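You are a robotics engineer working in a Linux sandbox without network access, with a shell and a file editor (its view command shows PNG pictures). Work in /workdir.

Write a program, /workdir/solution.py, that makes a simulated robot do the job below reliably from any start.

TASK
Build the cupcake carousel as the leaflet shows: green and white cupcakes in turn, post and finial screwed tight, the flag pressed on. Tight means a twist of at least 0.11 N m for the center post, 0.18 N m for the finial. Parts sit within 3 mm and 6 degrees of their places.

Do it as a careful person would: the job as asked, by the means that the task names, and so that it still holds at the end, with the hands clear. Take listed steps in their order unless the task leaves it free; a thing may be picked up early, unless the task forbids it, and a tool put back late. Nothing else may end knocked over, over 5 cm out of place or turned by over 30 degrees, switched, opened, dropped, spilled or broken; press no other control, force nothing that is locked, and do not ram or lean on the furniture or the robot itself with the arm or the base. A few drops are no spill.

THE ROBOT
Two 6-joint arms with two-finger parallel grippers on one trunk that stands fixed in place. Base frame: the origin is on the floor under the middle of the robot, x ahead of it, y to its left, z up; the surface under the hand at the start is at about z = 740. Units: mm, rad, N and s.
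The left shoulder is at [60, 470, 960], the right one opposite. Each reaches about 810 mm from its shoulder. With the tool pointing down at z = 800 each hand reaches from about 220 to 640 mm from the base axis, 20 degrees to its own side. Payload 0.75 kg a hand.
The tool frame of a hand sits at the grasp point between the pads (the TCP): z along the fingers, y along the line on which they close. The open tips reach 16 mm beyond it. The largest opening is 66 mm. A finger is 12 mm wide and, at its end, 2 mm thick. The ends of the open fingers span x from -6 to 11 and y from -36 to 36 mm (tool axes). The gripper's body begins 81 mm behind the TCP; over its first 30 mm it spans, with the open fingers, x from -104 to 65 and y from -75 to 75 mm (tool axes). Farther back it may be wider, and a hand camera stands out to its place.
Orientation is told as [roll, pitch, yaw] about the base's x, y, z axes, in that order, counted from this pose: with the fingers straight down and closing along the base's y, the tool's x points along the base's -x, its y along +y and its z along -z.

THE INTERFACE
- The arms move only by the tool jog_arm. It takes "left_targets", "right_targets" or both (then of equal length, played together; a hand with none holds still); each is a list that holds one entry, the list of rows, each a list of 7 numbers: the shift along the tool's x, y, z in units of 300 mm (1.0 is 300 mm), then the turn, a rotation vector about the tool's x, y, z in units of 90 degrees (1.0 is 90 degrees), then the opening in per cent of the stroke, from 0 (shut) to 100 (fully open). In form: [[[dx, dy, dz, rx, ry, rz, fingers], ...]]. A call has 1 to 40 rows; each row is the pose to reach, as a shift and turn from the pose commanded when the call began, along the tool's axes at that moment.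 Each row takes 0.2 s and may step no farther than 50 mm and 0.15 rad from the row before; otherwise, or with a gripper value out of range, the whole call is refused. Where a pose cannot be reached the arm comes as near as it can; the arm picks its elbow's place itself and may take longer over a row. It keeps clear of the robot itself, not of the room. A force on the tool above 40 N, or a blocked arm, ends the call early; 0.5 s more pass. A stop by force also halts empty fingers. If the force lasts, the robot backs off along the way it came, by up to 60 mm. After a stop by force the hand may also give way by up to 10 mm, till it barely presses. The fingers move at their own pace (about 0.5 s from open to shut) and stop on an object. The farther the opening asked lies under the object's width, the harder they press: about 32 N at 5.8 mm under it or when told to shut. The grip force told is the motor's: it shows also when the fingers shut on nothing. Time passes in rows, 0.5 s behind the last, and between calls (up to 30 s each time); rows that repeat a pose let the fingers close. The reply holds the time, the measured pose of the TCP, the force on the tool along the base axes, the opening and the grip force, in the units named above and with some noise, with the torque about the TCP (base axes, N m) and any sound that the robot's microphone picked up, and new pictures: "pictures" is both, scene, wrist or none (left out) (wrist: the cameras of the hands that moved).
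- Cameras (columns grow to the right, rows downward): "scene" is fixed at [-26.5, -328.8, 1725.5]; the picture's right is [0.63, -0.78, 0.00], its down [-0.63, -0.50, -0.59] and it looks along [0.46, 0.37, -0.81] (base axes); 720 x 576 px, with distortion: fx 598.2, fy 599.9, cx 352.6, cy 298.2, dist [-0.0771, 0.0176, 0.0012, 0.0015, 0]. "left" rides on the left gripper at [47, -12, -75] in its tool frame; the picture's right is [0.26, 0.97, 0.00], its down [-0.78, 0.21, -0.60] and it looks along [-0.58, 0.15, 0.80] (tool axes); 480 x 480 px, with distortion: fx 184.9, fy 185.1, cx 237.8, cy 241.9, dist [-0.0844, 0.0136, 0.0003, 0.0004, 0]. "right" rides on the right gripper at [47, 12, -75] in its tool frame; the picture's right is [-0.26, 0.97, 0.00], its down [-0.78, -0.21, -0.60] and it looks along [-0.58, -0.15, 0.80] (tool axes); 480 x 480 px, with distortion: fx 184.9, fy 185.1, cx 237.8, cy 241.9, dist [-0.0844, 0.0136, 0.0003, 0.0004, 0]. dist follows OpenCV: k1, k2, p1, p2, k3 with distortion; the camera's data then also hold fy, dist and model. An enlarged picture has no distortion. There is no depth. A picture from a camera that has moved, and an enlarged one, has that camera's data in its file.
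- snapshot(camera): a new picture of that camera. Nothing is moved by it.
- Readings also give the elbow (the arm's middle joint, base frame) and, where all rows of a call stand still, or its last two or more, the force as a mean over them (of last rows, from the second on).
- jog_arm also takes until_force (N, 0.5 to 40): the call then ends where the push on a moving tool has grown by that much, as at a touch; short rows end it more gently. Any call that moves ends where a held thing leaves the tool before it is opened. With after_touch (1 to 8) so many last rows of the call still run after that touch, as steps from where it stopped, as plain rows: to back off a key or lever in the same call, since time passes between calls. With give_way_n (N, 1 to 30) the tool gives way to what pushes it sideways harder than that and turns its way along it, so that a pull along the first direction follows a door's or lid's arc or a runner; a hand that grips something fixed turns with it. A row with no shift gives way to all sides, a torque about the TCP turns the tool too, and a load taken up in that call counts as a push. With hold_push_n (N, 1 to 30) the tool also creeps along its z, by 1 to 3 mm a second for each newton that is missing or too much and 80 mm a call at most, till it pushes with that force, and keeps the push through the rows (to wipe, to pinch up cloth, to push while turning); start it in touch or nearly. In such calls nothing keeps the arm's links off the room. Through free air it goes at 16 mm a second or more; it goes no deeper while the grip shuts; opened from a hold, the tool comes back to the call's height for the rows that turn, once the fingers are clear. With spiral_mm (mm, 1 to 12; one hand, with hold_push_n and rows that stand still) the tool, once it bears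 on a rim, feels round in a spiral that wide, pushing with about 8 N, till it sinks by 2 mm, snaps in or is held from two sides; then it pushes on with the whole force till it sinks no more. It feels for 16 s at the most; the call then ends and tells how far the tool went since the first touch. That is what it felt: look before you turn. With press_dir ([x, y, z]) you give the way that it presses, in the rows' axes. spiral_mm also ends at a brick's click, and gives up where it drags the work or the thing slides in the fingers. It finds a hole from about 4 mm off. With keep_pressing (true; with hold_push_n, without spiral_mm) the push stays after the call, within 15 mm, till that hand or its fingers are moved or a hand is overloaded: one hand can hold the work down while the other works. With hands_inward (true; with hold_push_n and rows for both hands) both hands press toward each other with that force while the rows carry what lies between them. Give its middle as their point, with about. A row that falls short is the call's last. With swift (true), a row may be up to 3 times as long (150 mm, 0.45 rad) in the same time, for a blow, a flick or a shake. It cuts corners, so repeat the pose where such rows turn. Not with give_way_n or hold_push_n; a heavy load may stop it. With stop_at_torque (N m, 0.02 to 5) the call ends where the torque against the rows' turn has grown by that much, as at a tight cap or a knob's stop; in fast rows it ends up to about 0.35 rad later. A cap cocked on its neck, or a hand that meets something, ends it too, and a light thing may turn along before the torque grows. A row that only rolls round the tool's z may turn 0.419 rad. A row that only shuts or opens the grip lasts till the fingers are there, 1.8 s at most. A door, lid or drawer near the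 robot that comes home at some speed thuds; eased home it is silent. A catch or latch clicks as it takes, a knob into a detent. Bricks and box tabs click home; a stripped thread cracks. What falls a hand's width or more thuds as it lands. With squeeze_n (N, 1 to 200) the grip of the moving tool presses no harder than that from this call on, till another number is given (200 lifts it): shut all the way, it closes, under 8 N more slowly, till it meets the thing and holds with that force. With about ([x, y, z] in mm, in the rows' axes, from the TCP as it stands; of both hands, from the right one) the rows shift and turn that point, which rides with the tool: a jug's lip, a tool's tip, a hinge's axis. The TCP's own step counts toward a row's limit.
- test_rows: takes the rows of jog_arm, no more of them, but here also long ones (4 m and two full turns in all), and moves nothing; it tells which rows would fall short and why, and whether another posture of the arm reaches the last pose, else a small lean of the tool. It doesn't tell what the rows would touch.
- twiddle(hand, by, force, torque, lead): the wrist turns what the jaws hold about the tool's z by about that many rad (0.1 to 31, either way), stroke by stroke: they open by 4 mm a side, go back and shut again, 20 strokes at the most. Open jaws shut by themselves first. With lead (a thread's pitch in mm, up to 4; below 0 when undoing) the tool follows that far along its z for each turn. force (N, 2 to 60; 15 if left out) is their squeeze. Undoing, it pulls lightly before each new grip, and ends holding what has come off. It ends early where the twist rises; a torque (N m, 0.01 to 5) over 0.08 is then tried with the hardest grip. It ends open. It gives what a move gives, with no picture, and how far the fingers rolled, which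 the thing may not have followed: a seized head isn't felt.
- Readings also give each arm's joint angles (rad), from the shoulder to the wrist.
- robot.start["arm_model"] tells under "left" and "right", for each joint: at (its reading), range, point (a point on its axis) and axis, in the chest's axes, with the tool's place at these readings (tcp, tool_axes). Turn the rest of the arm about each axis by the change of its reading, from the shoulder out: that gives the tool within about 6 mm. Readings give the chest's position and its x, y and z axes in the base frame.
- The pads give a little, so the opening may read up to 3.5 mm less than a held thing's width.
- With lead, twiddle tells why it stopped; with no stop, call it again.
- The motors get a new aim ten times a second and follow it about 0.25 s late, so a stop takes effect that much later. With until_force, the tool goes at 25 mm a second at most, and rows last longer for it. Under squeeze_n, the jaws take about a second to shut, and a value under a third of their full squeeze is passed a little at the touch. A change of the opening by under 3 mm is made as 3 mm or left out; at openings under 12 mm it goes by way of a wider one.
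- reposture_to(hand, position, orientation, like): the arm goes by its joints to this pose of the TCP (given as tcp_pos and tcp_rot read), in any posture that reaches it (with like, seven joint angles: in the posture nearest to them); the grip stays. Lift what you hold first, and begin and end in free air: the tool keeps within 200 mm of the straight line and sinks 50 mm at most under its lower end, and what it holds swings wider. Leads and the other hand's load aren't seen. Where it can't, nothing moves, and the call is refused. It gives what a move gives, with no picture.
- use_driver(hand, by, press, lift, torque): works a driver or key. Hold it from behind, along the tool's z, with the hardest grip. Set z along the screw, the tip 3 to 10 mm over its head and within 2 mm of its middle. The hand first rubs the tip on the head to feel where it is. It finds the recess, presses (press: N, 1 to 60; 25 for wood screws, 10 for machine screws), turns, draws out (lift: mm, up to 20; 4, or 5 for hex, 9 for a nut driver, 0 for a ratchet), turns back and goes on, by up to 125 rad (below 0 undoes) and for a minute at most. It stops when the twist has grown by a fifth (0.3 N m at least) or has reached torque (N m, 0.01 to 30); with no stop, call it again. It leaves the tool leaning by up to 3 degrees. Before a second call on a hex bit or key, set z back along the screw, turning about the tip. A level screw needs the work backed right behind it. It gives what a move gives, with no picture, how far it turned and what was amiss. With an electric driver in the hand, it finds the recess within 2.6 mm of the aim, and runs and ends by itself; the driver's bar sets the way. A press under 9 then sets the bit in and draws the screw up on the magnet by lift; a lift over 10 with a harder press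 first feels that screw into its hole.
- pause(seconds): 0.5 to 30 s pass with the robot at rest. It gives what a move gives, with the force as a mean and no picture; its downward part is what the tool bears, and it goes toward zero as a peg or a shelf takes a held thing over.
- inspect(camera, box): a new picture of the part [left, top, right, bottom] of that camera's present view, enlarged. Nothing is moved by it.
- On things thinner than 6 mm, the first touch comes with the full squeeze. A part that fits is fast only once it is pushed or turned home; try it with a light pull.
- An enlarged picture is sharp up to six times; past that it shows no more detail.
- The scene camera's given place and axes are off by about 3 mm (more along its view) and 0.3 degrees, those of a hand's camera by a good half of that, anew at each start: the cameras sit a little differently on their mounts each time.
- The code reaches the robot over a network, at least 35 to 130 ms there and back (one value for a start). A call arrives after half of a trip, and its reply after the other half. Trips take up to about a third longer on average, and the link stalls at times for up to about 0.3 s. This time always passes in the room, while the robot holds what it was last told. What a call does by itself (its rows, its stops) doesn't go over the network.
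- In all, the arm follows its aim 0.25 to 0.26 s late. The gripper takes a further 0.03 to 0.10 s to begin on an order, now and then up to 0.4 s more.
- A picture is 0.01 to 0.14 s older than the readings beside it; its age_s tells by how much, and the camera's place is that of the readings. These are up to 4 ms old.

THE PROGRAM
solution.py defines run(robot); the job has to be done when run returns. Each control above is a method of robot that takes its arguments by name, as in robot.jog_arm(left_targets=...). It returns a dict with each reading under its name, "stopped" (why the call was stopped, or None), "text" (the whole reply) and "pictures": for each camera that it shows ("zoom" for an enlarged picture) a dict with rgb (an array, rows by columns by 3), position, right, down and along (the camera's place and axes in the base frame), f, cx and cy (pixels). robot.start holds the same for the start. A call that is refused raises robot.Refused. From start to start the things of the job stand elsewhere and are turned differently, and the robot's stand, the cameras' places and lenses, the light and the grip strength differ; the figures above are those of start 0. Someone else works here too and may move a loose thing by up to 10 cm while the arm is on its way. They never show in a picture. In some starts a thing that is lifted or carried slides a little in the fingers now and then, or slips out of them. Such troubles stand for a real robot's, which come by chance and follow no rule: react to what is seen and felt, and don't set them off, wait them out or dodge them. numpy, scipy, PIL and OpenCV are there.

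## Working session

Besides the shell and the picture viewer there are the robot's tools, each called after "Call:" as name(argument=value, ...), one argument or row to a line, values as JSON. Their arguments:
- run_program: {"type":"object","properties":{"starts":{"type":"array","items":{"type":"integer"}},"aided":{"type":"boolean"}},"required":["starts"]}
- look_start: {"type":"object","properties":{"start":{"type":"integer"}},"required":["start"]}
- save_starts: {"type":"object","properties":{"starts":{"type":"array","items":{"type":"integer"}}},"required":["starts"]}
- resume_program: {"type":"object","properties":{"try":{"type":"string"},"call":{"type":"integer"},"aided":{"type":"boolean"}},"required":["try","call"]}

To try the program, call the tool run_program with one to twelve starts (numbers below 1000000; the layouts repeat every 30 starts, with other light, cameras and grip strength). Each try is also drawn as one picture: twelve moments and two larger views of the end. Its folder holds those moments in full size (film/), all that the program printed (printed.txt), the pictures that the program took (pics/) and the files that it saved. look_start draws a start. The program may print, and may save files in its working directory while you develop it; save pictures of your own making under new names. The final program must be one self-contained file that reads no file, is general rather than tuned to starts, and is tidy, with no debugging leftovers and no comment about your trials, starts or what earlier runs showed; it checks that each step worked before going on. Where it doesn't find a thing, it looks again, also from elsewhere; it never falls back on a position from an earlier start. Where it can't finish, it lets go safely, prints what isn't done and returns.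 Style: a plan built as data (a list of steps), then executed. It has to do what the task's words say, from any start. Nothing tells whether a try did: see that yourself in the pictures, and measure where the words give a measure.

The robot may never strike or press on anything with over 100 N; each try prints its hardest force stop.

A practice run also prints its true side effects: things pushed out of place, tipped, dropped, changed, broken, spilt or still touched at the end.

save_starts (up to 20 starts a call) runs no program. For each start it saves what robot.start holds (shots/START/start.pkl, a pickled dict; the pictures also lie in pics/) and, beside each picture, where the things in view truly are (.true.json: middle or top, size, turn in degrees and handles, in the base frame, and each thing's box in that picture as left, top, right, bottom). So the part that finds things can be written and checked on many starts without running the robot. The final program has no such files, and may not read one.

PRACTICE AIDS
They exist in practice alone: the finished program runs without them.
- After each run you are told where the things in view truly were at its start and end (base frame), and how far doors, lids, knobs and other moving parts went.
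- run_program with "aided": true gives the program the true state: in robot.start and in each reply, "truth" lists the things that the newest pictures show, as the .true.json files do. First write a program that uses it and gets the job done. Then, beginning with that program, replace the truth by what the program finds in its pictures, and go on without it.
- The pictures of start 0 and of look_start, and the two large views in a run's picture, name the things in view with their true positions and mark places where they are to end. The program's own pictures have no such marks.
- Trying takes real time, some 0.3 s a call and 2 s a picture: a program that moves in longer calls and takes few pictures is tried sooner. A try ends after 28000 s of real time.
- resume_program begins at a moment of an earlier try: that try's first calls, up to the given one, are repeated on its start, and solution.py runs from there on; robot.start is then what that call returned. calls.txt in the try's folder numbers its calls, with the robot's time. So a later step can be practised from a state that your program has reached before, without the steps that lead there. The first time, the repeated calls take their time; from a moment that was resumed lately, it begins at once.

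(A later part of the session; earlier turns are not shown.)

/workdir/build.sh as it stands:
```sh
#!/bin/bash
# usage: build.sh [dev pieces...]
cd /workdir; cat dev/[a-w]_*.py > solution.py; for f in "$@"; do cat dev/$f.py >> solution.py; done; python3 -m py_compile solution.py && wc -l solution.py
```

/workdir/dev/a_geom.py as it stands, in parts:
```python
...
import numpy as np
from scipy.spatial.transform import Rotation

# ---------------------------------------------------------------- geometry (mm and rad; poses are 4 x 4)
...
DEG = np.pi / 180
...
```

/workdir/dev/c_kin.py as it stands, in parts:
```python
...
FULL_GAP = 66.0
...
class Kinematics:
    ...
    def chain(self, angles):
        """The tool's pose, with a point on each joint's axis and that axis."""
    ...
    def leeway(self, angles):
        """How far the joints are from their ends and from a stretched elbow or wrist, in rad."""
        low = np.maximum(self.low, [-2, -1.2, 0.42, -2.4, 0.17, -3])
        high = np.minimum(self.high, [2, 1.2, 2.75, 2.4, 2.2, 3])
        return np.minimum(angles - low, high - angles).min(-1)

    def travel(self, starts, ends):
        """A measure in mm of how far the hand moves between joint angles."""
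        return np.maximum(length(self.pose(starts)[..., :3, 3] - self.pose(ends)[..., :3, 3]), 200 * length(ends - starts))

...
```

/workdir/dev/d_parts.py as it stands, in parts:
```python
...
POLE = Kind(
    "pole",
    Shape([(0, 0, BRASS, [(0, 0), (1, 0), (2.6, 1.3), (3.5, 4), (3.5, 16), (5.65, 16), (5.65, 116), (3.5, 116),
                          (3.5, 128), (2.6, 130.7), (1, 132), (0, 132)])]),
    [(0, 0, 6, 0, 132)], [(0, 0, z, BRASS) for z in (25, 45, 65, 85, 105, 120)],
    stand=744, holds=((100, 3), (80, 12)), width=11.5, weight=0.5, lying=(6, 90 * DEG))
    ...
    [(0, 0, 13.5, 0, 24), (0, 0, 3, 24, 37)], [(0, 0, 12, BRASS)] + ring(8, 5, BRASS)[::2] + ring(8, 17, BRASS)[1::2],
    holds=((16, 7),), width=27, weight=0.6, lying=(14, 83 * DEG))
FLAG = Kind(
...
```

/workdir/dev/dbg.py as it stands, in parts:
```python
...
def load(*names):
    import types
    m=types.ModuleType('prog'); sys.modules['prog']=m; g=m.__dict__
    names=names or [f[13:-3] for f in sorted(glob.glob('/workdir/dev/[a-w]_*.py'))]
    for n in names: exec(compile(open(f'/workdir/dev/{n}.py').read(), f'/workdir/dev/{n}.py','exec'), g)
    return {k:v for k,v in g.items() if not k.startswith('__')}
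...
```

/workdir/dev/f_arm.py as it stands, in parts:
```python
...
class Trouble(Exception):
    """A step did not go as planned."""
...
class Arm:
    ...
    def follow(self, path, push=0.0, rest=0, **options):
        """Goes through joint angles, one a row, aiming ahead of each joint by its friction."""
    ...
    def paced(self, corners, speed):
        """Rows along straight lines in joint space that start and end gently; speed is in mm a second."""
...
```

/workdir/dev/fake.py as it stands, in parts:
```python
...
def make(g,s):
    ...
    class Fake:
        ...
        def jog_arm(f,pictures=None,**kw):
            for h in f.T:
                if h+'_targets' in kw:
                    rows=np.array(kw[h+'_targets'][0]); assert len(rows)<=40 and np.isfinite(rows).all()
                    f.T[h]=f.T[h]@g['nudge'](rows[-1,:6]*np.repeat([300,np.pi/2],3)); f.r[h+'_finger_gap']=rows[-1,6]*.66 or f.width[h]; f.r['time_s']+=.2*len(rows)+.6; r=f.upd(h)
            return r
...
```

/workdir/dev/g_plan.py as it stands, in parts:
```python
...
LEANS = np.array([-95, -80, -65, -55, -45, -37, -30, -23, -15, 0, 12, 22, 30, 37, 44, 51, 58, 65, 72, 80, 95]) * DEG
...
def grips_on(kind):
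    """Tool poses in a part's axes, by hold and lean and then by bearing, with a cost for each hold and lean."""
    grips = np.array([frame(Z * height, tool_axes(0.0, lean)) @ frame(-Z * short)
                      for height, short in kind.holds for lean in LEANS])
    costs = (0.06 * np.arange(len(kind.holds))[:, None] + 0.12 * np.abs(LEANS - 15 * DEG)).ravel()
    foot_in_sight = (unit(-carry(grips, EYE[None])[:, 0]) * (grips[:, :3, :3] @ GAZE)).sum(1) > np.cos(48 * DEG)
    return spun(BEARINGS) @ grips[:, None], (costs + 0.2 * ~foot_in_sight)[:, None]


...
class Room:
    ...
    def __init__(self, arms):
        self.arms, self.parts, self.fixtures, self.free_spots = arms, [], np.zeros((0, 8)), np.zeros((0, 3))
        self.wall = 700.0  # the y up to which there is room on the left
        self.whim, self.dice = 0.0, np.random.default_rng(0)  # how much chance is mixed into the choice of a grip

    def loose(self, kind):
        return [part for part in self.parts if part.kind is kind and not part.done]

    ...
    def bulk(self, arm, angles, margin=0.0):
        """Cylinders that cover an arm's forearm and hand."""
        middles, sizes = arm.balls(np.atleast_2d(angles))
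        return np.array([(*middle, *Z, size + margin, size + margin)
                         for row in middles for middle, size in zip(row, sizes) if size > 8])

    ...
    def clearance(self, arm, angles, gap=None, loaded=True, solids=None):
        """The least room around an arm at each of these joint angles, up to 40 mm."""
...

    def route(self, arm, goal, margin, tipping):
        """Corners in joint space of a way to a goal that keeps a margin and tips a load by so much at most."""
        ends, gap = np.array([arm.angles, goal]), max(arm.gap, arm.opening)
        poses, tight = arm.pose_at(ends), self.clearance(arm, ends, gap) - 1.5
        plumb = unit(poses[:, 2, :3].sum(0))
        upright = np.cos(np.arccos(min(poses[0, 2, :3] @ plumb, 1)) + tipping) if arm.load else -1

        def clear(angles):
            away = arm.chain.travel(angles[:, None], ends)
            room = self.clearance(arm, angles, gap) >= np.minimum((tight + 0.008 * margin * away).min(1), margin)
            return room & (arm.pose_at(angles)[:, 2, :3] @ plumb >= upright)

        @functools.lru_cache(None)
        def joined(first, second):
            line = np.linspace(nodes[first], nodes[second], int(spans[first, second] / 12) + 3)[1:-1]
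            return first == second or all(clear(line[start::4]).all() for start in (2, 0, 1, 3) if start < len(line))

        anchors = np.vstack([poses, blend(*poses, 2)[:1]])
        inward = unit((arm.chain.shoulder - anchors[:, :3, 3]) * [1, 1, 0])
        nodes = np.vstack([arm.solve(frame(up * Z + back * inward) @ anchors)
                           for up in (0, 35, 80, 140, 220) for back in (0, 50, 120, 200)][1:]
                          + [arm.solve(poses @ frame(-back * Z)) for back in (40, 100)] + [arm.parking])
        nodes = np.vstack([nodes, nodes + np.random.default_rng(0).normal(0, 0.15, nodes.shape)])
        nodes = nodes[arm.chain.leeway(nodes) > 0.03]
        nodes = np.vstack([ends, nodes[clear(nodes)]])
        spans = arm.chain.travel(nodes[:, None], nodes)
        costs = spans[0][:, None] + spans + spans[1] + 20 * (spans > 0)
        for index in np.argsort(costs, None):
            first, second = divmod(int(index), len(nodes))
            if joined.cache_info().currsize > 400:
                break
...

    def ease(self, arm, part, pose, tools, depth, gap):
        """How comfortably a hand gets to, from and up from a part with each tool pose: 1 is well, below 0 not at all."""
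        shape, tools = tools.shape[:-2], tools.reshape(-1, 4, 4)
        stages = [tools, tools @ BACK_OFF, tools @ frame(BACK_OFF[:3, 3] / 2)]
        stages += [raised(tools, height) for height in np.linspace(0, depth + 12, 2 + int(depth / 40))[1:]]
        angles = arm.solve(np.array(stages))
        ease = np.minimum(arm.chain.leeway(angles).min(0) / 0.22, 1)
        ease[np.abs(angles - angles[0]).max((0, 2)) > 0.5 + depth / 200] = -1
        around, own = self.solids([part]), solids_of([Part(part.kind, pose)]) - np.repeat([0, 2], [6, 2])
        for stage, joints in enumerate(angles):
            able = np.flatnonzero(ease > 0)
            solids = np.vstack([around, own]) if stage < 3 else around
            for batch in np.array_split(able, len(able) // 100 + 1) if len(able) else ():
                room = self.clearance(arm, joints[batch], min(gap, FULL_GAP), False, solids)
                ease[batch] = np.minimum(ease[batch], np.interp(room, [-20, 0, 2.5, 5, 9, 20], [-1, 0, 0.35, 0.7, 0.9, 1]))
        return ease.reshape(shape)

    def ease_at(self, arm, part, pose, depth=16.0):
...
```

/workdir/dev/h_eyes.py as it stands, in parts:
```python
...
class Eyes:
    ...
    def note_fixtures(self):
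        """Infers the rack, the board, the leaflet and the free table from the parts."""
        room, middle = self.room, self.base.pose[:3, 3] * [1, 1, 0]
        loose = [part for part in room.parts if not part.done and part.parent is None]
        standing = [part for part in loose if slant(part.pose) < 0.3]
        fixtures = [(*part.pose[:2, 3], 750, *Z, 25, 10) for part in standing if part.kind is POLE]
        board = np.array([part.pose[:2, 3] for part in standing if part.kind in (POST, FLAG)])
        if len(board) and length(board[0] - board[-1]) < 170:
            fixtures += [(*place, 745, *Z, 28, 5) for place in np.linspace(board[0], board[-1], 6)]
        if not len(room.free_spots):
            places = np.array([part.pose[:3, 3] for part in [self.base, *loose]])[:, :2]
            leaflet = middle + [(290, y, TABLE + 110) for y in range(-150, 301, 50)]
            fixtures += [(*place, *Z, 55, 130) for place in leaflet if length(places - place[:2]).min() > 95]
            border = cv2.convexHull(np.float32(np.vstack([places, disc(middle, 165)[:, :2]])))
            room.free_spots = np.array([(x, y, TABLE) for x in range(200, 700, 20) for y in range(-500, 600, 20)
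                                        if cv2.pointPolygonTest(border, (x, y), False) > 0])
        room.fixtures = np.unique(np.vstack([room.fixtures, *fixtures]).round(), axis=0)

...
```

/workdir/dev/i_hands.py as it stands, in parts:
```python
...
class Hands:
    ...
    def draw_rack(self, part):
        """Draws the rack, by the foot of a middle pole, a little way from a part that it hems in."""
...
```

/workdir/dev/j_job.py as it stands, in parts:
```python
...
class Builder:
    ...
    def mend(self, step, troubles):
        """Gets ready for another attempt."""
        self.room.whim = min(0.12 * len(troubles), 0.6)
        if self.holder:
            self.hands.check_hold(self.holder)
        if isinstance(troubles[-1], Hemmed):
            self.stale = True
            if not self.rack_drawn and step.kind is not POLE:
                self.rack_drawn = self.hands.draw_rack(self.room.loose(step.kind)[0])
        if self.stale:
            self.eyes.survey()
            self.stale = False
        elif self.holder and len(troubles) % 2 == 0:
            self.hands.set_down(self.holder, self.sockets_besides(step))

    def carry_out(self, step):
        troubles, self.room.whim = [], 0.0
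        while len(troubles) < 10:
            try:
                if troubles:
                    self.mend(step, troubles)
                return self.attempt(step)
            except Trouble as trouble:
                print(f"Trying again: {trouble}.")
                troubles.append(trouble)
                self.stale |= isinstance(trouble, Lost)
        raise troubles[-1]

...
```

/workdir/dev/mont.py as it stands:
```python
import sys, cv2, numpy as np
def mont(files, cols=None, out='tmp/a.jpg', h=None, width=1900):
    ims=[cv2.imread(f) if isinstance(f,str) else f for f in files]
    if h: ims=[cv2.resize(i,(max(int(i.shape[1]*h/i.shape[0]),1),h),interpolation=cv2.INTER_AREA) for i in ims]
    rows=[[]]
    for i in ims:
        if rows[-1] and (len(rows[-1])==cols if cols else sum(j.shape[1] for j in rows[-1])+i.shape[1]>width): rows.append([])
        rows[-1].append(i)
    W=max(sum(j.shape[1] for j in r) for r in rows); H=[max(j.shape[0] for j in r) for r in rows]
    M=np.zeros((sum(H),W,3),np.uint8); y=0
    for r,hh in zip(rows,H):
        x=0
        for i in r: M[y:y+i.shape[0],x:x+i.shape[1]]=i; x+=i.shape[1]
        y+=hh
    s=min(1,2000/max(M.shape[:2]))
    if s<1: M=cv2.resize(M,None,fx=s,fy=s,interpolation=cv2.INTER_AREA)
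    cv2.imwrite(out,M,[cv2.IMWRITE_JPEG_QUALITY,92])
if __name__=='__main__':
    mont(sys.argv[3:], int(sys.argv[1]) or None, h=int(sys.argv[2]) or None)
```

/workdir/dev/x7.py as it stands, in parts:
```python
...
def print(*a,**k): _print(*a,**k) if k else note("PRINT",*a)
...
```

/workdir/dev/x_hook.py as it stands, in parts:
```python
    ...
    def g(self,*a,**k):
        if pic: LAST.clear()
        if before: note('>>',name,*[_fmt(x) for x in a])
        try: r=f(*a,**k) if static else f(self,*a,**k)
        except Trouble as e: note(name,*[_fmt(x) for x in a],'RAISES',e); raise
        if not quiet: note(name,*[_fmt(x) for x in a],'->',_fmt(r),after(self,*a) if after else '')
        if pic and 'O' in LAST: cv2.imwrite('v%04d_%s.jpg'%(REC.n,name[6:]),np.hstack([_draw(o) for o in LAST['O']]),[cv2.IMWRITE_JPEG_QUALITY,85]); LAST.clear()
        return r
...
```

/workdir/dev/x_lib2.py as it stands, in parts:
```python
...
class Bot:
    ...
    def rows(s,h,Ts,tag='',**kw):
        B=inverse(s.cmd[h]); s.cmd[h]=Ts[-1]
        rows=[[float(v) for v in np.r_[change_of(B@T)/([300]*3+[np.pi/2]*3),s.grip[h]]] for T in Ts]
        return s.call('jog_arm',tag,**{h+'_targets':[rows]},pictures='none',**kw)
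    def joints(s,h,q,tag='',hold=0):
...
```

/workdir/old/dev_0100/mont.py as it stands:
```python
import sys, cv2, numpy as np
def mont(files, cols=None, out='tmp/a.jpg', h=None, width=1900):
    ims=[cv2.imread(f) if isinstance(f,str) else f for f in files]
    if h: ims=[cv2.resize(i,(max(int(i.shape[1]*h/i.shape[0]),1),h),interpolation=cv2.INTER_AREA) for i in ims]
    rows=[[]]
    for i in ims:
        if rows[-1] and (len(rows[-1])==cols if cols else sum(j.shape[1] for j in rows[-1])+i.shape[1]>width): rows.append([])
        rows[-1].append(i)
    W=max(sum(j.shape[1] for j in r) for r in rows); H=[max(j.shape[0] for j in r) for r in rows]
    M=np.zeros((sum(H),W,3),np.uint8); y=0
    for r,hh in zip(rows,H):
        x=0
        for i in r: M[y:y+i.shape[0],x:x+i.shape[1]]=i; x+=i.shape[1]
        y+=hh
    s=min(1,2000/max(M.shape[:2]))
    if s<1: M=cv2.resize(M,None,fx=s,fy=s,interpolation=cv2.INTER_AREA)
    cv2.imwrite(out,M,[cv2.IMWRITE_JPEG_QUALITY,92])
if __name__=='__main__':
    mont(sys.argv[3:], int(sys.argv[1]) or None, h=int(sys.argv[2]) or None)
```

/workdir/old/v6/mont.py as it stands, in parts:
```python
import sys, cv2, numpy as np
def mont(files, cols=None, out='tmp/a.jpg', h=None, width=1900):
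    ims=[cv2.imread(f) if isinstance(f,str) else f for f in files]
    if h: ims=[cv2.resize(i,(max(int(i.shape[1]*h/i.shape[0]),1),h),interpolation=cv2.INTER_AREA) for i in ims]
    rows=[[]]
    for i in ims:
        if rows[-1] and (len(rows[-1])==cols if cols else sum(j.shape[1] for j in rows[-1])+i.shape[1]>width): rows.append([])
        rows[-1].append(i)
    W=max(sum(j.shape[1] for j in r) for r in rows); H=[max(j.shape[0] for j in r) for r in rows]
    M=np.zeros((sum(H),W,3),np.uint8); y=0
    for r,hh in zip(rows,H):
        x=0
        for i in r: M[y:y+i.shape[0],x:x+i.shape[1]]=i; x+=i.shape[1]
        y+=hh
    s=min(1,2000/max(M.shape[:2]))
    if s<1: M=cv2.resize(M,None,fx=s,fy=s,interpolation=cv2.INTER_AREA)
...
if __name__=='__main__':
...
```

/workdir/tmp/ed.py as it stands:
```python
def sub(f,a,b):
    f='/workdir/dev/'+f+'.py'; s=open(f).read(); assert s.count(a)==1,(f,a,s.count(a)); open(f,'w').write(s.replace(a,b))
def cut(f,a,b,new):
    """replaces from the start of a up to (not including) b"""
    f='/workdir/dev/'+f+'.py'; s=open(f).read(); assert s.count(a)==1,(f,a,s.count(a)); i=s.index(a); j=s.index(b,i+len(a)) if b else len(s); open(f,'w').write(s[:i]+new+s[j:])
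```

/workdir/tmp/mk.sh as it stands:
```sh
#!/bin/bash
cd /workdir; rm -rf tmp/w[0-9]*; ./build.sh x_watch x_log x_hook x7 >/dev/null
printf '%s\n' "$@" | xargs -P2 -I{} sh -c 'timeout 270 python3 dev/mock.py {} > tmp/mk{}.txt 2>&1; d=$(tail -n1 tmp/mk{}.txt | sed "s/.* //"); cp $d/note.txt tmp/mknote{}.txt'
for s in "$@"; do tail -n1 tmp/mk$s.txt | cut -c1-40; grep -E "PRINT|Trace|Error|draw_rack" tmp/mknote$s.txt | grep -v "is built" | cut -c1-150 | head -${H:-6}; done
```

```bash
cd /workdir && python3 - <<'EOF'
import sys; sys.path.insert(0,'tmp')
from ed import *
sub('fake',"                    f.T[h]=f.T[h]@g['nudge'](rows[-1,:6]*np.repeat([300,np.pi/2],3)); ","                    T0=f.T[h]\n                    for row in rows[-8:]: f.T[h]=T0@g['nudge'](row[:6]*np.repeat([300,np.pi/2],3)); f.upd(h); f.calls-=1\n                    ")
EOF
H=4 tmp/mk.sh 0 5 7 9 10 11 14 16 17 19
```

```text
0 cpu 29 sim 1051 calls 412 /workdir/tmp
5 cpu 35 sim 1071 calls 437 /workdir/tmp
[185 491s r15 c15] PRINT Trying again: no hand can bring a white cupcake to its place.
[185 491s r15 c15] >> draw_rack white cupcake
[193 509s r15 c16] draw_rack white cupcake -> True 
7 cpu 35 sim 737 calls 308 /workdir/tmp/
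[297 720s r25 c25] PRINT Trying again: no hand can bring a finial to its place.
[297 720s r25 c25] >> draw_rack finial
[297 720s r25 c25] draw_rack finial -> False 
[298 721s r26 c26] PRINT Trying again: no hand can bring a finial to its place.
9 cpu 62 sim 998 calls 414 /workdir/tmp/
[412 985s r30 c30] PRINT Trying again: the right arm has no free way.
[412 985s r33 c33] PRINT Trying again: the right arm has no free way.
[412 985s r37 c37] PRINT Trying again: the right arm has no free way.
[412 985s r40 c41] PRINT Trying again: the right arm has no free way.
10 cpu 29 sim 1065 calls 424 /workdir/tm
11 cpu 27 sim 1056 calls 413 /workdir/tm
14 cpu 48 sim 858 calls 355 /workdir/tmp
[202 466s r14 c15] PRINT Trying again: no hand can bring a white cupcake to its place.
[202 466s r14 c15] >> draw_rack white cupcake
[210 486s r15 c15] draw_rack white cupcake -> True 
[344 787s r32 c32] PRINT Trying again: the left arm has no free way.
16 cpu 58 sim 751 calls 308 /workdir/tmp
[297 736s r31 c31] PRINT Trying again: the left arm has no free way.
[298 737s r34 c34] PRINT Trying again: the left arm has no free way.
[299 738s r37 c37] PRINT Trying again: the left arm has no free way.
[300 739s r40 c40] PRINT Trying again: the left arm has no free way.
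17 cpu 25 sim 1008 calls 412 /workdir/tm
19 cpu 43 sim 750 calls 349 /workdir/tmp
[203 449s r15 c15] PRINT Trying again: no hand can bring a white cupcake to its place.
[203 449s r15 c15] >> draw_rack white cupcake
[211 465s r15 c15] draw_rack white cupcake -> True 
[338 737s r32 c32] PRINT Trying again: no hand can bring a finial to its place.
```

```bash
cd /workdir && for s in 7 9 14 16 19; do echo "== $s"; grep -v "line err\|home_in\|check_\| press " tmp/mknote$s.txt | grep -B9 -m1 -E "PRINT.*(free way|finial)" | cut -c1-190; done
```

```text
== 7
[270 658s r22 c23] placing left seat[408. 205. 762.] -> (0.79 T[407.4 205.6 864.6] lean12) 
[279 672s r23 c23] >> attempt canopy14
[279 672s r23 c23] choose [1] seat[494. 154. 866.] [6] -> (right canopy T[ 5.4  5.4 63.5] lean72 seat[494. 154. 866.]) 
[283 685s r23 c23] shut_on right canopy 200.00 -> None gap 34.5 force 0.0
[284 687s r23 c23] placing right seat[494. 154. 866.] -> (0.77 T[492.  146.4 929.5] lean72) 
[296 715s r23 c23] >> attempt finial15
[297 720s r23 c24] look_closely finial -> None 
[297 720s r25 c25] choose [1] seat[494. 154. 935.] [6] RAISES no hand can bring a finial to its place
[297 720s r25 c25] attempt finial15 RAISES no hand can bring a finial to its place
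[297 720s r25 c25] PRINT Trying again: no hand can bring a finial to its place.
== 9
[401 960s r26 c26] stroke left finial seat[492. 103. 935.] 19xT[-3.5  0.5 22.1] lean30 200 -> [0. 0.] tcp z 957.0
[402 962s r26 c26] >> attempt flag16
[402 962s r27 c27] choose [1] seat[492. 103. 962.] [6] -> (right flag T[ 0.  0. 21.] lean0 seat[340.   0. 740.]) 
[406 971s r27 c27] shut_on right flag 200.00 -> None gap 11.5 force 0.1
[407 973s r27 c27] placing right seat[340.   0. 740.] -> (0.71 T[339.6  -0.  761.3] lean0) 
[412 985s r28 c28] choose [1] seat[492. 103. 962.] [6] -> (left flag T[ 3.1  0.4 20.6] lean-15 seat[492. 103. 962.]) 
[412 985s r30 c30] go right [ 0.   -0.56  2.22  0.    1.48  0.  ] RAISES the right arm has no free way
[412 985s r30 c30] go left [ 1.15  0.77  1.17 -0.28  1.16 -1.64] RAISES the right arm has no free way
[412 985s r30 c30] attempt flag16 RAISES the right arm has no free way
[412 985s r30 c30] PRINT Trying again: the right arm has no free way.
== 14
[325 735s r28 c29] placing right seat[497.  62. 866.] -> (0.82 T[497.   55.4 931.5] lean-55) 
[336 754s r29 c29] >> attempt finial15
[337 762s r29 c29] look_closely finial -> None 
[337 762s r30 c30] choose [1] seat[497.  62. 935.] [6] -> (left finial T[-3.5  0.  22.1] lean-30 seat[497.  62. 935.]) 
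[341 774s r30 c31] shut_on left finial 200.00 -> None gap 25.5 force 0.0
[342 776s r30 c31] placing left seat[497.  62. 935.] -> (0.80 T[493.4  61.7 957. ] lean-30) 
[344 787s r32 c32] go left [ 0.9   0.68  0.92 -0.45  1.27 -2.09] 120 RAISES the left arm has no free way
[344 787s r32 c32] put left seat[497.  62. 935.] (3.00) RAISES the left arm has no free way
[344 787s r32 c32] attempt finial15 RAISES the left arm has no free way
[344 787s r32 c32] PRINT Trying again: the left arm has no free way.
== 16
[277 675s r23 c23] >> attempt canopy14
[277 675s r23 c23] choose [1] seat[447. 100. 866.] [6] -> (right canopy T[ 4.6  4.6 65.6] lean-55 seat[447. 100. 866.]) 
[281 685s r23 c24] shut_on right canopy 200.00 -> None gap 34.5 force 0.1
[282 687s r23 c24] placing right seat[447. 100. 866.] -> (0.81 T[445.4  93.4 931.6] lean-55) 
[295 725s r27 c28] >> attempt finial15
[296 730s r28 c28] look_closely finial -> None 
[296 730s r29 c29] choose [1] seat[447. 100. 935.] [6] -> (left finial T[-3.5  0.  22.1] lean-30 seat[447. 100. 935.]) 
[297 736s r31 c31] go left [ 0.82  0.54  2.26  2.22  0.68 -2.8 ] RAISES the left arm has no free way
[297 736s r31 c31] attempt finial15 RAISES the left arm has no free way
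[297 736s r31 c31] PRINT Trying again: the left arm has no free way.
== 19
[310 669s r28 c28] placing left seat[408.  50. 762.] -> (0.79 T[408.2  51.  865.2] lean12) 
[319 685s r28 c28] >> attempt canopy14
[319 685s r28 c28] choose [1] seat[495.   0. 866.] [6] -> (right canopy T[ 5.2  4.  65.6] lean-55 seat[495.   0. 866.]) 
[323 697s r28 c29] shut_on right canopy 200.00 -> None gap 34.5 force 0.1
[324 699s r28 c29] placing right seat[495.   0. 866.] -> (0.81 T[488.6  -0.8 931.7] lean-55) 
[337 731s r31 c31] >> attempt finial15
[338 737s r31 c31] look_closely finial -> None 
[338 737s r32 c32] choose [1] seat[495.   0. 935.] [6] RAISES no hand can bring a finial to its place
[338 737s r32 c32] attempt finial15 RAISES no hand can bring a finial to its place
[338 737s r32 c32] PRINT Trying again: no hand can bring a finial to its place.
```

```bash
cd /workdir && python3 dev/mont.py 3 500 shots/{7,9,14,16,19,1}/pics/000_scene.png
```

```text
(no output)
```

View /workdir/tmp/a.jpg

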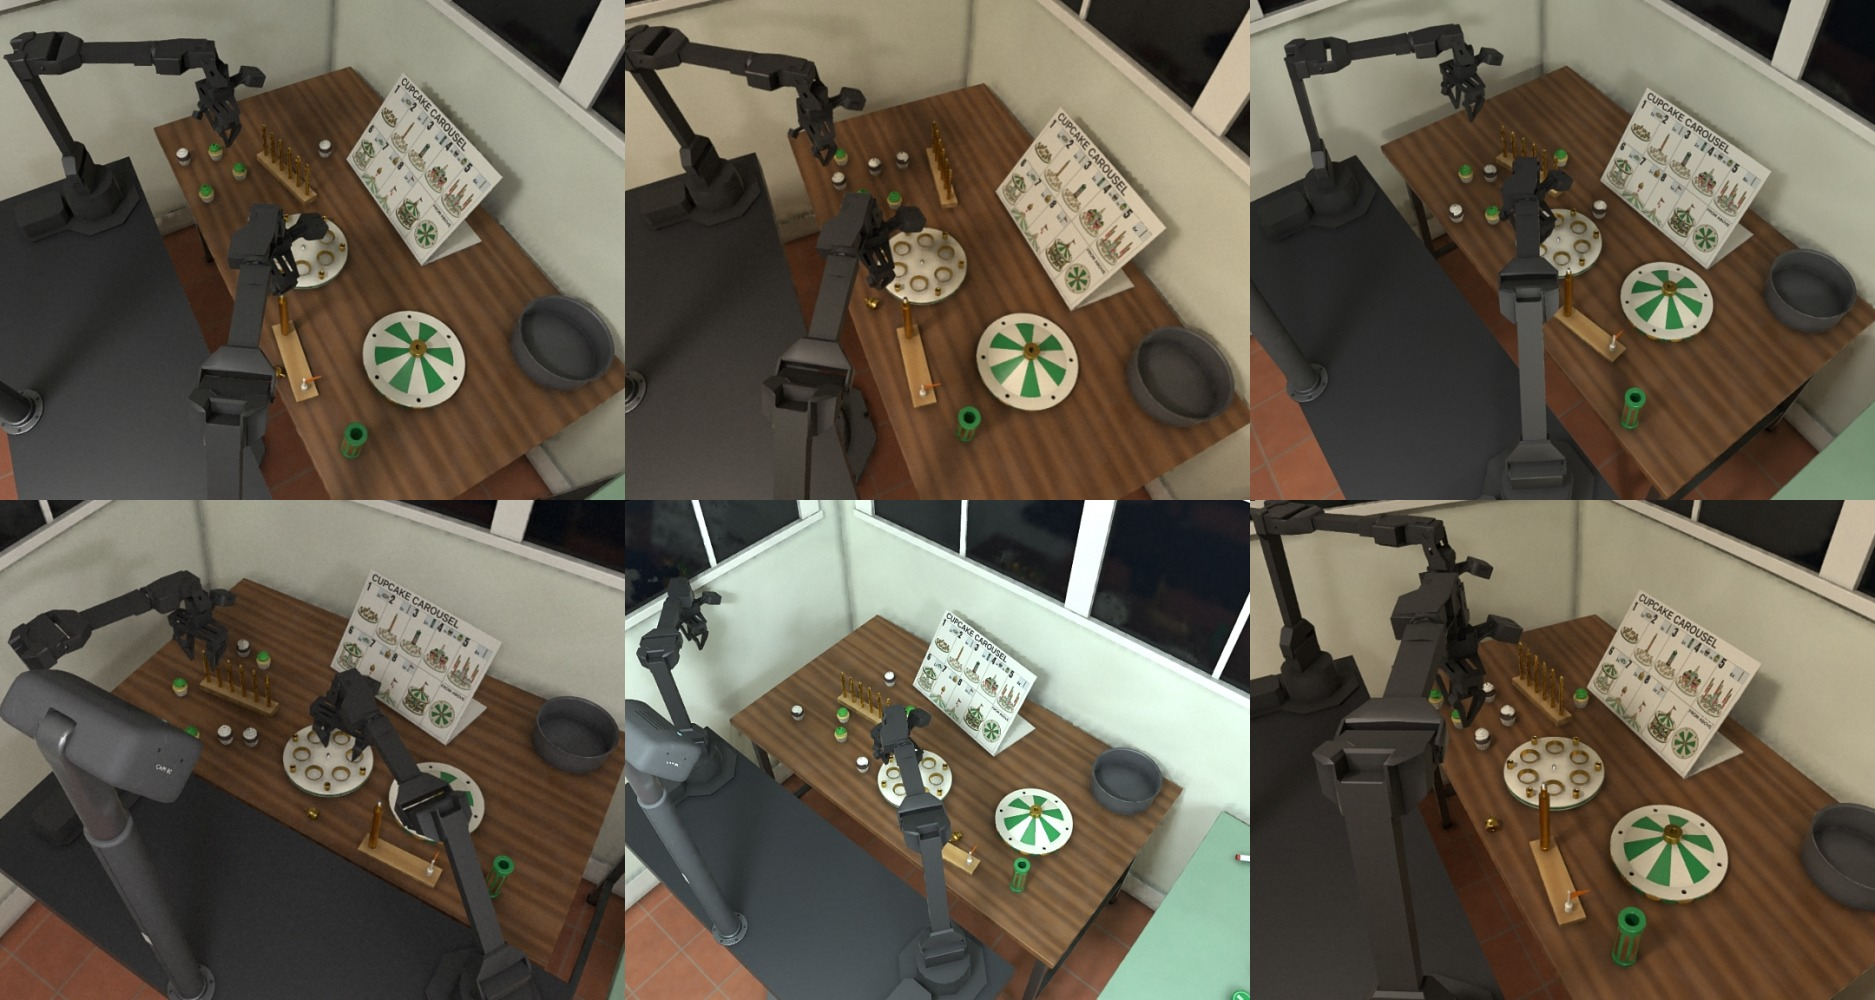

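```bash
cd /workdir && cat > tmp/fin.py <<'EOF'
import json,numpy as np
for s in range(20):
    T={}
    for c in('scene','left','right'):
        for t in json.load(open(f'/workdir/shots/{s}/pics/000_{c}.true.json'))['things']: T[t['name']]=t
    f=T.get('finial'); p=T.get('center post')
    if not f or not p: print(s,'missing'); continue
    a=np.radians(p['yaw']); d=np.array(f['centre'])-p['centre']; R=np.array([[np.cos(a),np.sin(a)],[-np.sin(a),np.cos(a)]])
    print(s,f['centre'],'rel board',(R@d[:2]).round(),'yaw rel',(f['yaw']-p['yaw']+180)%360-180,'tilt',f.get('tilt'),f['size'])
EOF
python3 tmp/fin.py
```

```text
0 [291.0, 9.0, 754.0] rel board [-50.  21.] yaw rel -114.0 tilt 83 [28.0, 28.0, 37.0]
1 [308.0, -74.0, 754.0] rel board [-96. -86.] yaw rel -78.0 tilt 83 [28.0, 28.0, 37.0]
2 [272.0, -13.0, 754.0] rel board [-162.  -88.] yaw rel -95.0 tilt 83 [28.0, 28.0, 37.0]
3 [277.0, -250.0, 753.0] rel board [163. -48.] yaw rel -89.0 tilt 121 [28.0, 28.0, 37.0]
4 [287.0, -359.0, 754.0] rel board [178. -55.] yaw rel -67.0 tilt 81 [28.0, 28.0, 37.0]
5 [293.0, -50.0, 754.0] rel board [-46. -79.] yaw rel -82.0 tilt 83 [28.0, 28.0, 37.0]
6 [416.0, -214.0, 754.0] rel board [82. 71.] yaw rel -128.0 tilt 83 [28.0, 28.0, 37.0]
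7 [293.0, -122.0, 754.0] rel board [ 90. -47.] yaw rel -45.0 tilt 86 [28.0, 28.0, 37.0]
8 [293.0, -204.0, 754.0] rel board [ -0. -75.] yaw rel 131.0 tilt 86 [28.0, 28.0, 37.0]
9 [335.0, 46.0, 754.0] rel board [-107.  -72.] yaw rel -38.0 tilt 86 [28.0, 28.0, 37.0]
10 [310.0, 53.0, 754.0] rel board [-126.   12.] yaw rel -36.0 tilt 83 [28.0, 28.0, 37.0]
11 [408.0, -201.0, 754.0] rel board [100.  85.] yaw rel -137.0 tilt 83 [28.0, 28.0, 37.0]
12 [303.0, -415.0, 754.0] rel board [288. -79.] yaw rel -171.0 tilt 83 [28.0, 28.0, 37.0]
13 [275.0, -233.0, 764.0] rel board [ 40. -21.] yaw rel 44.0 tilt 86 [28.0, 28.0, 37.0]
14 [330.0, -36.0, 754.0] rel board [-115.  -26.] yaw rel -96.0 tilt 83 [28.0, 28.0, 37.0]
15 [276.0, -489.0, 754.0] rel board [243. -45.] yaw rel -42.0 tilt 83 [28.0, 28.0, 37.0]
16 [282.0, 48.0, 754.0] rel board [-166.    3.] yaw rel -88.0 tilt 86 [28.0, 28.0, 37.0]
17 [379.0, -383.0, 754.0] rel board [290.  93.] yaw rel -78.0 tilt 83 [28.0, 28.0, 37.0]
18 [454.0, -520.0, 754.0] rel board [275.  49.] yaw rel 19.0 tilt 83 [28.0, 28.0, 37.0]
19 [407.0, -229.0, 754.0] rel board [64. 45.] yaw rel 70.0 tilt 86 [28.0, 28.0, 37.0]
```

```bash
cd /workdir && python3 - <<'EOF'
import sys; sys.path.insert(0,'tmp')
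from ed import *
sub('a_geom',"from scipy.spatial.transform import Rotation\n","from scipy.sparse.csgraph import dijkstra\nfrom scipy.spatial.transform import Rotation\n")
sub('g_plan',"    def route(self, arm, goal, margin, tipping):\n        \"\"\"Corners in joint space of a way to a goal that keeps a margin and tips a load by so much at most.\"\"\"",
"    def route(self, arm, goal, margin, tipping, scatter):\n        \"\"\"Corners in joint space of a way to a goal that keeps a margin and tips a load by so much at most.\"\"\"")
sub('g_plan',"return first == second or all(clear(line","return all(clear(line")
cut('g_plan',"        nodes = np.vstack([nodes, nodes + np.random","    def ease(self",'''        seeds = np.vstack([nodes, np.repeat(ends, 10, 0)])
        nodes = np.vstack([nodes] + [seeds + self.dice.normal(0, spread, seeds.shape) for spread in scatter])
        nodes = nodes[arm.chain.leeway(nodes) > 0.03]
        nodes = np.vstack([ends, nodes[clear(nodes)]])
        spans = arm.chain.travel(nodes[:, None], nodes)
        costs = 20 + spans + spans ** 2 * (len(scatter) - 1) / 600
        for _ in range(400):
            before, way = dijkstra(costs, indices=0, return_predecessors=True)[1], [1]
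            if before[1] < 0:
                break
            while way[-1]:
                way.append(before[way[-1]])
            blocked = [leg for leg in zip(way, way[1:]) if not joined(*leg)]
            if not blocked:
                return nodes[way[::-1]]
            for leg in blocked:
                costs[leg] = costs[leg[::-1]] = np.inf

    def go(self, arm, goal, speed=160.0, alone=False):
        """Takes an arm to a goal; if the other one is in the way, that is parked first."""
        other = self.other(arm)
        crowded = self.clearance(arm, goal, solids=self.bulk(other, other.angles, 18)) < 15
        for margin, tipping, scatter in ((16, 0.55, [0.15]), (16, 1.0, [0.15, 0.3]), (9, 1.6, [0.07, 0.15, 0.3, 0.5])):
            if crowded and not alone and other.chain.travel(other.angles, other.parking) > 20:
                try:
                    self.go(other, other.parking, alone=True)
                except Trouble:
                    self.go(arm, arm.parking, alone=True)
                    self.go(other, other.parking, alone=True)
            corners = self.route(arm, goal, margin, tipping, scatter)
            if corners is not None:
                arm.drift[:] = 0
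                return arm.follow(arm.paced(corners, speed * margin / 16))
            crowded = True
        raise Trouble(f"the {arm.side} arm has no free way")

''')
sub('g_plan',"                room = self.clearance(arm, joints[batch], min(gap, FULL_GAP), False, solids)\n","                room = self.clearance(arm, joints[batch], min(gap, FULL_GAP), False, solids) + self.daring\n")
sub('g_plan',"        return ease.reshape(shape)\n","        awkward = 0.1 * np.arccos(np.clip(-tools[:, 2, 2], -1, 1)) ** 2 + 0.04 * angles[0, :, 3] ** 2\n        return (ease / (1 + awkward)).reshape(shape)\n")
sub('g_plan',"        self.whim, self.dice","        self.daring = 0.0  # by how many mm a grip may come closer to things than is comfortable\n        self.whim, self.dice")
sub('g_plan',"0.12 * np.abs(LEANS - 15 * DEG)","0.06 * np.abs(LEANS - 25 * DEG)")
sub('d_parts',"holds=((16, 7),), width=27, weight=0.6, lying=(14, 83 * DEG))","holds=((16, 7), (16, 11)), width=27, weight=0.6, lying=(14, 83 * DEG), play=5.5)")
sub('h_eyes',"(*place, 745, *Z, 28, 5)","(*place, 745, *Z, 23, 5)")
sub('j_job',"""            if not self.rack_drawn and step.kind is not POLE:
                self.rack_drawn = self.hands.draw_rack(self.room.loose(step.kind)[0])
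""","""            if not self.rack_drawn and step.kind is not POLE and self.hands.draw_rack(self.room.loose(step.kind)[0]):
                self.rack_drawn = True
            else:
                self.room.daring = min(self.room.daring + 2, 6)
""")
sub('j_job',"troubles, self.room.whim = [], 0.0","troubles, self.room.whim, self.room.daring = [], 0.0, 0.0")
EOF
H=4 tmp/mk.sh 0 1 2 3 4 5 6 7 8 9 10 11 12 13 14 15 16 17 18 19; for s in $(seq 0 19); do echo -n "$s: "; grep " choose " tmp/mknote$s.txt | grep -v RAISES | sed -e 's/.*-> (\(.\)[a-z]* \([a-z ]*\) T\[[^]]*\] lean\([-0-9]*\) seat.* \([0-9]*\)\.\]).*/\1 \2 \3 \4/' | awk '{printf "%s%s%s%s ",toupper($1),substr($2,1,2),$(NF-1),($NF<757?"*":"")}'; echo; done
```

```text
0 cpu 27 sim 1034 calls 413 /workdir/tmp
1 cpu 34 sim 988 calls 468 /workdir/tmp/
[204 463s r14 c14] PRINT Trying again: no hand can bring a white cupcake to its place.
[204 463s r14 c14] >> draw_rack white cupcake
[212 480s r14 c14] draw_rack white cupcake -> True 
2 cpu 39 sim 1074 calls 436 /workdir/tmp
[172 468s r15 c15] PRINT Trying again: no hand can bring a green cupcake to its place.
[172 468s r15 c15] >> draw_rack green cupcake
[180 484s r15 c15] draw_rack green cupcake -> True 
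3 cpu 27 sim 979 calls 403 /workdir/tmp/
4 cpu 31 sim 997 calls 457 /workdir/tmp/
5 cpu 28 sim 1001 calls 430 /workdir/tmp
[182 452s r12 c13] PRINT Trying again: no hand can bring a white cupcake to its place.
[182 452s r12 c13] >> draw_rack white cupcake
[190 469s r13 c13] draw_rack white cupcake -> True 
6 cpu 30 sim 953 calls 451 /workdir/tmp/
7 cpu 31 sim 1058 calls 416 /workdir/tmp
8 cpu 32 sim 1018 calls 460 /workdir/tmp
9 cpu 31 sim 1006 calls 429 /workdir/tmp
10 cpu 31 sim 1094 calls 430 /workdir/tm
11 cpu 28 sim 1044 calls 414 /workdir/tm
12 cpu 31 sim 968 calls 446 /workdir/tmp
13 cpu 27 sim 967 calls 416 /workdir/tmp
14 cpu 35 sim 1035 calls 464 /workdir/tm
[201 451s r14 c14] PRINT Trying again: no hand can bring a white cupcake to its place.
[201 451s r14 c14] >> draw_rack white cupcake
[209 471s r14 c14] draw_rack white cupcake -> True 
15 cpu 27 sim 966 calls 442 /workdir/tmp
16 cpu 61 sim 812 calls 319 /workdir/tmp
[308 769s r30 c30] PRINT Trying again: the left arm has no free way.
[310 777s r34 c34] PRINT Trying again: the left arm has no free way.
[310 777s r36 c36] PRINT Trying again: the left arm has no free way.
[312 786s r39 c39] PRINT Trying again: the left arm has no free way.
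17 cpu 28 sim 1026 calls 418 /workdir/tm
18 cpu 30 sim 999 calls 483 /workdir/tmp
[130 250s r4 c4] PRINT Trying again: no hand can bring a green cupcake to its place.
[130 250s r4 c4] >> draw_rack green cupcake
[130 250s r4 c4] draw_rack green cupcake -> False 
19 cpu 35 sim 949 calls 465 /workdir/tmp
[202 424s r15 c15] PRINT Trying again: no hand can bring a white cupcake to its place.
[202 424s r15 c15] >> draw_rack white cupcake
[210 440s r15 c15] draw_rack white cupcake -> True 
0: Lce12 Rdr-65 Lgr12 Lwh0 Lwh12 Lgr12 Lgr22 Lwh12 Lpo22 Lpo22 Lpo22 Lpo22 Lpo22 Lpo22 Rca-55 Lfi65 Rfl0* Lfl0 
1: Rce22 Rdr37 Lgr58 Lwh12* Rwh22 Lwh22 Lgr44 Lgr12 Lwh37 Lpo0 Rpo30 Lpo30 Lpo58 Lpo22 Lpo22 Lpo22 Rca-30 Rfi65 Rfl-30 
2: Rce30 Rdr37 Lgr37 Lwh12* Rwh22 Lwh12 Lgr44 Lgr30 Lwh12 Lpo30 Lpo22 Lpo22 Lpo22 Lpo22 Lpo22 Rca-30 Rfi95* Rfi51 Rfl-30 
3: Lce22 Rdr44 Lgr30 Rwh30 Lwh30 Lgr12 Lgr12 Lwh30 Lpo22 Lpo22 Lpo22 Lpo0 Lpo22 Lpo22 Rca-37 Rfi51 Rfl-45 
4: Rce37 Rdr44 Lgr44 Lwh22* Rwh30 Lwh12 Rgr22 Lgr12 Lwh44 Lpo0 Rpo37 Lpo22 Lpo30 Lpo22 Lpo22 Lpo22 Rca-37 Rfi58 Rfl-45 
5: Lce22 Rdr-65 Lgr51 Lwh12* Rwh44 Lwh12 Lgr12 Lgr12 Lwh30 Lpo30 Lpo22 Lpo22 Lpo22 Lpo22 Lpo22 Rca-55 Lfi51 Rfl0* Lfl-15 
6: Lce30 Rdr44 Lgr58 Lwh12* Rwh30 Lwh12 Rgr22 Lgr12 Lwh12 Lpo22 Rpo44 Lpo22 Lpo30 Lpo22 Lpo22 Lpo22 Rca-37 Rfi51 Rfl-45 
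7: Lce12 Rdr12* Ldr30 Lgr44 Lwh44 Lwh12 Lgr12 Lgr30 Lwh12 Lpo22 Lpo22 Lpo22 Lpo22 Lpo22 Lpo22 Rca-65 Rfi-80 Lfl-45 
8: Rce30 Rdr44 Lgr44 Lwh12* Rwh30 Lwh12 Lgr30 Lgr12 Lwh12 Lpo30 Rpo37 Lpo30 Lpo30 Lpo30 Lpo30 Lpo37 Rca-37 Rfi58 Rfl-45 
9: Lce22 Rdr51 Lgr51 Lwh44* Rwh44 Lwh12 Lgr12 Lgr12 Lwh12 Lpo30 Lpo22 Lpo22 Lpo30 Lpo30 Lpo22 Rca-55 Lfi51 Rfl0* Lfl-15 
10: Lce12 Rdr12* Ldr30 Lgr30 Lwh44 Lwh30 Lgr12 Lgr12 Lwh30 Lpo22 Lpo22 Lpo22 Lpo0 Lpo0 Lpo22 Rca65 Lfi72 Rfl0* Lfl-15 
11: Lce22 Rdr51 Lgr30 Lwh12* Rwh30 Lwh12 Lgr12 Lgr12 Lwh37 Lpo22 Lpo22 Lpo22 Lpo22 Lpo0 Lpo22 Rca-45 Rfi51 Rfl-45 
12: Lce22 Rdr51 Lgr44 Rwh30 Lwh12 Lgr22 Lgr12 Lwh30 Lpo22 Rpo44 Lpo22 Lpo30 Lpo22 Lpo22 Lpo22 Rca-37 Rfi37 Rfl-45 
13: Rce30 Rdr37 Lgr44 Lwh12* Rwh22 Lwh12 Rgr12 Lgr22 Lwh-15 Lpo30 Lpo22 Lpo22 Lpo22 Lpo22 Lpo22 Rca-30 Rfi72 Rfl-30 
14: Lce37 Rdr51 Lgr44 Lwh12* Rwh30 Lwh12 Lgr22 Lgr51 Lwh37 Lpo22 Rpo44 Lpo22 Lpo30 Lpo22 Lpo22 Lpo22 Rca-45 Lfi72 Rfl-45 
15: Rce12 Rdr30 Lgr51 Rwh37 Lwh12 Lgr37 Rgr44 Lwh37 Lpo0 Rpo22 Lpo22 Lpo44 Lpo22 Lpo22 Lpo22 Rca-23 Rfi80 Rfl-23 
16: Lce22 Rdr51 Lgr30 Lwh12* Rwh30 Lwh12 Lgr12 Lgr12 Lwh30 Lpo22 Lpo22 Lpo22 Lpo0 Lpo0 Lpo22 Rca-45 Lfi-30 
17: Lce12 Rdr51 Lgr37 Lwh30* Rwh30 Lwh12 Lgr12 Lgr22 Lwh30 Lpo22 Lpo22 Lpo22 Lpo22 Lpo0 Lpo22 Rca-45 Rfi51 Rfl-45 
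18: Rce22 Rdr37 Lgr44* Rgr65 Rwh22 Lwh44 Lgr12* Rgr30 Lgr30 Lwh37 Lpo37 Rpo37 Lpo51 Lpo37 Rpo22 Lpo30 Lpo37 Lpo37 Rca-30 Rfi44 Rfl-30 
19: Rce22 Rdr37 Lgr58 Lwh12* Rwh22 Lwh22 Lgr44 Lgr44 Lwh30 Lpo0 Rpo30 Lpo30 Lpo58 Lpo22 Lpo22 Lpo22 Rca-30 Rfi80 Rfl-30 
```

```bash
cd /workdir && grep -v "line err\|home_in\|check_\| press " tmp/mknote16.txt | grep -A22 -m1 "attempt finial" | cut -c1-170; grep -v "line err\|home_in\|check_\| press " tmp/mknote18.txt | grep -B8 -A12 -m1 "PRINT" | cut -c1-170
```

```text
[298 734s r23 c23] >> attempt finial15
[299 738s r23 c23] look_closely finial -> None 
[299 738s r25 c25] choose [1] seat[447. 100. 935.] [6] -> (left finial T[-3.5  0.  22.1] lean-30 seat[447. 100. 935.]) 
[305 759s r27 c27] shut_on left finial 200.00 -> None gap 25.5 force 0.1
[306 761s r27 c27] placing left seat[447. 100. 935.] -> (0.77 T[444.2  97.2 956.9] lean-30) 
[308 769s r30 c30] go left [ 0.96  0.69  0.89 -0.52  1.61 -1.47] 120 RAISES the left arm has no free way
[308 769s r30 c30] put left seat[447. 100. 935.] (3.00) RAISES the left arm has no free way
[308 769s r30 c30] attempt finial15 RAISES the left arm has no free way
[308 769s r30 c30] PRINT Trying again: the left arm has no free way.
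[308 769s r30 c30] >> mend finial15 [1]
[308 769s r30 c30] >> attempt finial15
[308 769s r30 c30] placing left seat[447. 100. 935.] -> (0.77 T[444.2  97.2 956.9] lean-30) 
[310 777s r34 c34] go left [ 0.96  0.69  0.89 -0.52  1.61 -1.47] 120 RAISES the left arm has no free way
[310 777s r34 c34] put left seat[447. 100. 935.] (3.00) RAISES the left arm has no free way
[310 777s r34 c34] attempt finial15 RAISES the left arm has no free way
[310 777s r34 c34] PRINT Trying again: the left arm has no free way.
[310 777s r34 c34] >> mend finial15 [2]
[310 777s r34 c34] placing left seat[300. -20. 740.] -> (-0.12 T[300.2 -16.3 761.9] lean-30) 
[310 777s r34 c34] placing left seat[ 400. -100.  740.] -> (0.31 T[396.6 -98.3 761.9] lean-30) 
[310 777s r34 c34] placing left seat[ 500. -100.  740.] -> (-0.98 T[ 498.8 -103.6  761.9] lean-30) 
[310 777s r34 c34] placing left seat[282. -20. 752.] -> (-0.83 T[303.2 -16.7 756.3] lean70) 
[310 777s r34 c34] placing left seat[291. -36. 752.] -> (-0.00 T[304.  -18.7 756.9] lean64) 
[310 777s r34 c34] placing left seat[309. -36. 752.] -> (-0.03 T[301.5 -15.1 754.1] lean-86) 
[113 212s r2 c2] stroke right center post seat[550. -52. 760.] 13xT[  0.   0. 135.] lean37 200 -> [-0.04 -0.04] tcp z 895.0
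[114 214s r2 c2] >> attempt drum1
[114 214s r2 c3] choose [1] seat[550. -52. 760.] [6] -> (right drum T[ 0.  0. 95.] lean37 seat[550. -52. 760.]) 
[118 222s r2 c3] shut_on right drum 20 -> None gap 38.5 force 0.1
[119 224s r2 c3] placing right seat[550. -52. 760.] -> (0.72 T[550.3 -51.7 855. ] lean37) 
[130 250s r3 c3] >> attempt green cupcake2
[130 250s r4 c4] choose [3] seat[617. -52. 760.] [6] RAISES no hand can bring a green cupcake to its place
[130 250s r4 c4] attempt green cupcake2 RAISES no hand can bring a green cupcake to its place
[130 250s r4 c4] PRINT Trying again: no hand can bring a green cupcake to its place.
[130 250s r4 c4] >> mend green cupcake2 [1]
[130 250s r4 c4] >> draw_rack green cupcake
[130 250s r4 c4] draw_rack green cupcake -> False 
[130 250s r4 c4] >> attempt green cupcake2
[130 250s r6 c6] choose [3] seat[617. -52. 760.] [6] -> (left green cupcake T[-3.5  6.  33.2] lean44 seat[ 400. -140.  740.]) 
[134 261s r6 c6] shut_on left green cupcake 3.50 -> None gap 40.5 force 0.0
[135 263s r6 c6] placing left seat[ 400. -140.  740.] -> (0.57 T[ 395.1 -134.9  773.1] lean44) 
[141 282s r8 c8] choose [3] seat[617. -52. 760.] [6] -> (right green cupcake T[ 5.5 -7.2 30.2] lean65 seat[617. -52. 760.]) 
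[145 293s r8 c8] shut_on right green cupcake 3.50 -> None gap 40.5 force 0.1
[146 295s r8 c8] placing right seat[617. -52. 760.] -> (0.14 T[615.  -60.5 790.7] lean65) 
[153 310s r8 c9] >> attempt white cupcake3
[153 310s r9 c10] choose [3] seat[ 584. -110.  760.] [6] -> (right white cupcake T[ 1.9  3.2 35.3] lean22 seat[ 584. -110.  760.]) 
```

```bash
cd /workdir && python3 - <<'EOF'
import sys; sys.path.insert(0,'tmp')
from ed import *
sub('g_plan',"(9, 1.6, [0.07","(9, 2.5, [0.07")
sub('g_plan',"upright = np.cos(np.arccos(min(poses[0, 2, :3] @ plumb, 1)) + tipping) if arm.load else -1","upright = np.cos(min(np.arccos(min(poses[0, 2, :3] @ plumb, 1)) + tipping, np.pi)) if arm.load else -1")
sub('c_kin',"0.42, -2.4, 0.17","0.42, -2.0, 0.17")
sub('c_kin',"2.75, 2.4, 2.2","2.75, 2.0, 2.2")
EOF
H=4 tmp/mk.sh 16 7; grep " choose " tmp/mknote16.txt | tail -4| cut -c1-170; ./build.sh x_watch x_log x_hook x7
```

```text
16 cpu 27 sim 1078 calls 429 /workdir/tm
7 cpu 32 sim 1075 calls 421 /workdir/tmp
[282 695s r21 c21] choose [1] seat[447. 100. 866.] [6] -> (right canopy T[-4.5 -3.4 66.7] lean-45 seat[447. 100. 866.]) 
[299 732s r24 c24] choose [1] seat[447. 100. 935.] [6] -> (right finial T[-10.6   2.8  15. ] lean95 seat[ 391. -116.  752.]) 
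[311 762s r24 c25] choose [1] seat[447. 100. 935.] [6] -> (right finial T[-10.7  -1.4  17.9] lean-80 seat[447. 100. 935.]) 
[414 1039s r27 c27] choose [1] seat[447. 100. 962.] [6] -> (right flag T[ 6.1  1.6 17.4] lean-45 seat[447. 100. 962.]) 
1946 solution.py
```

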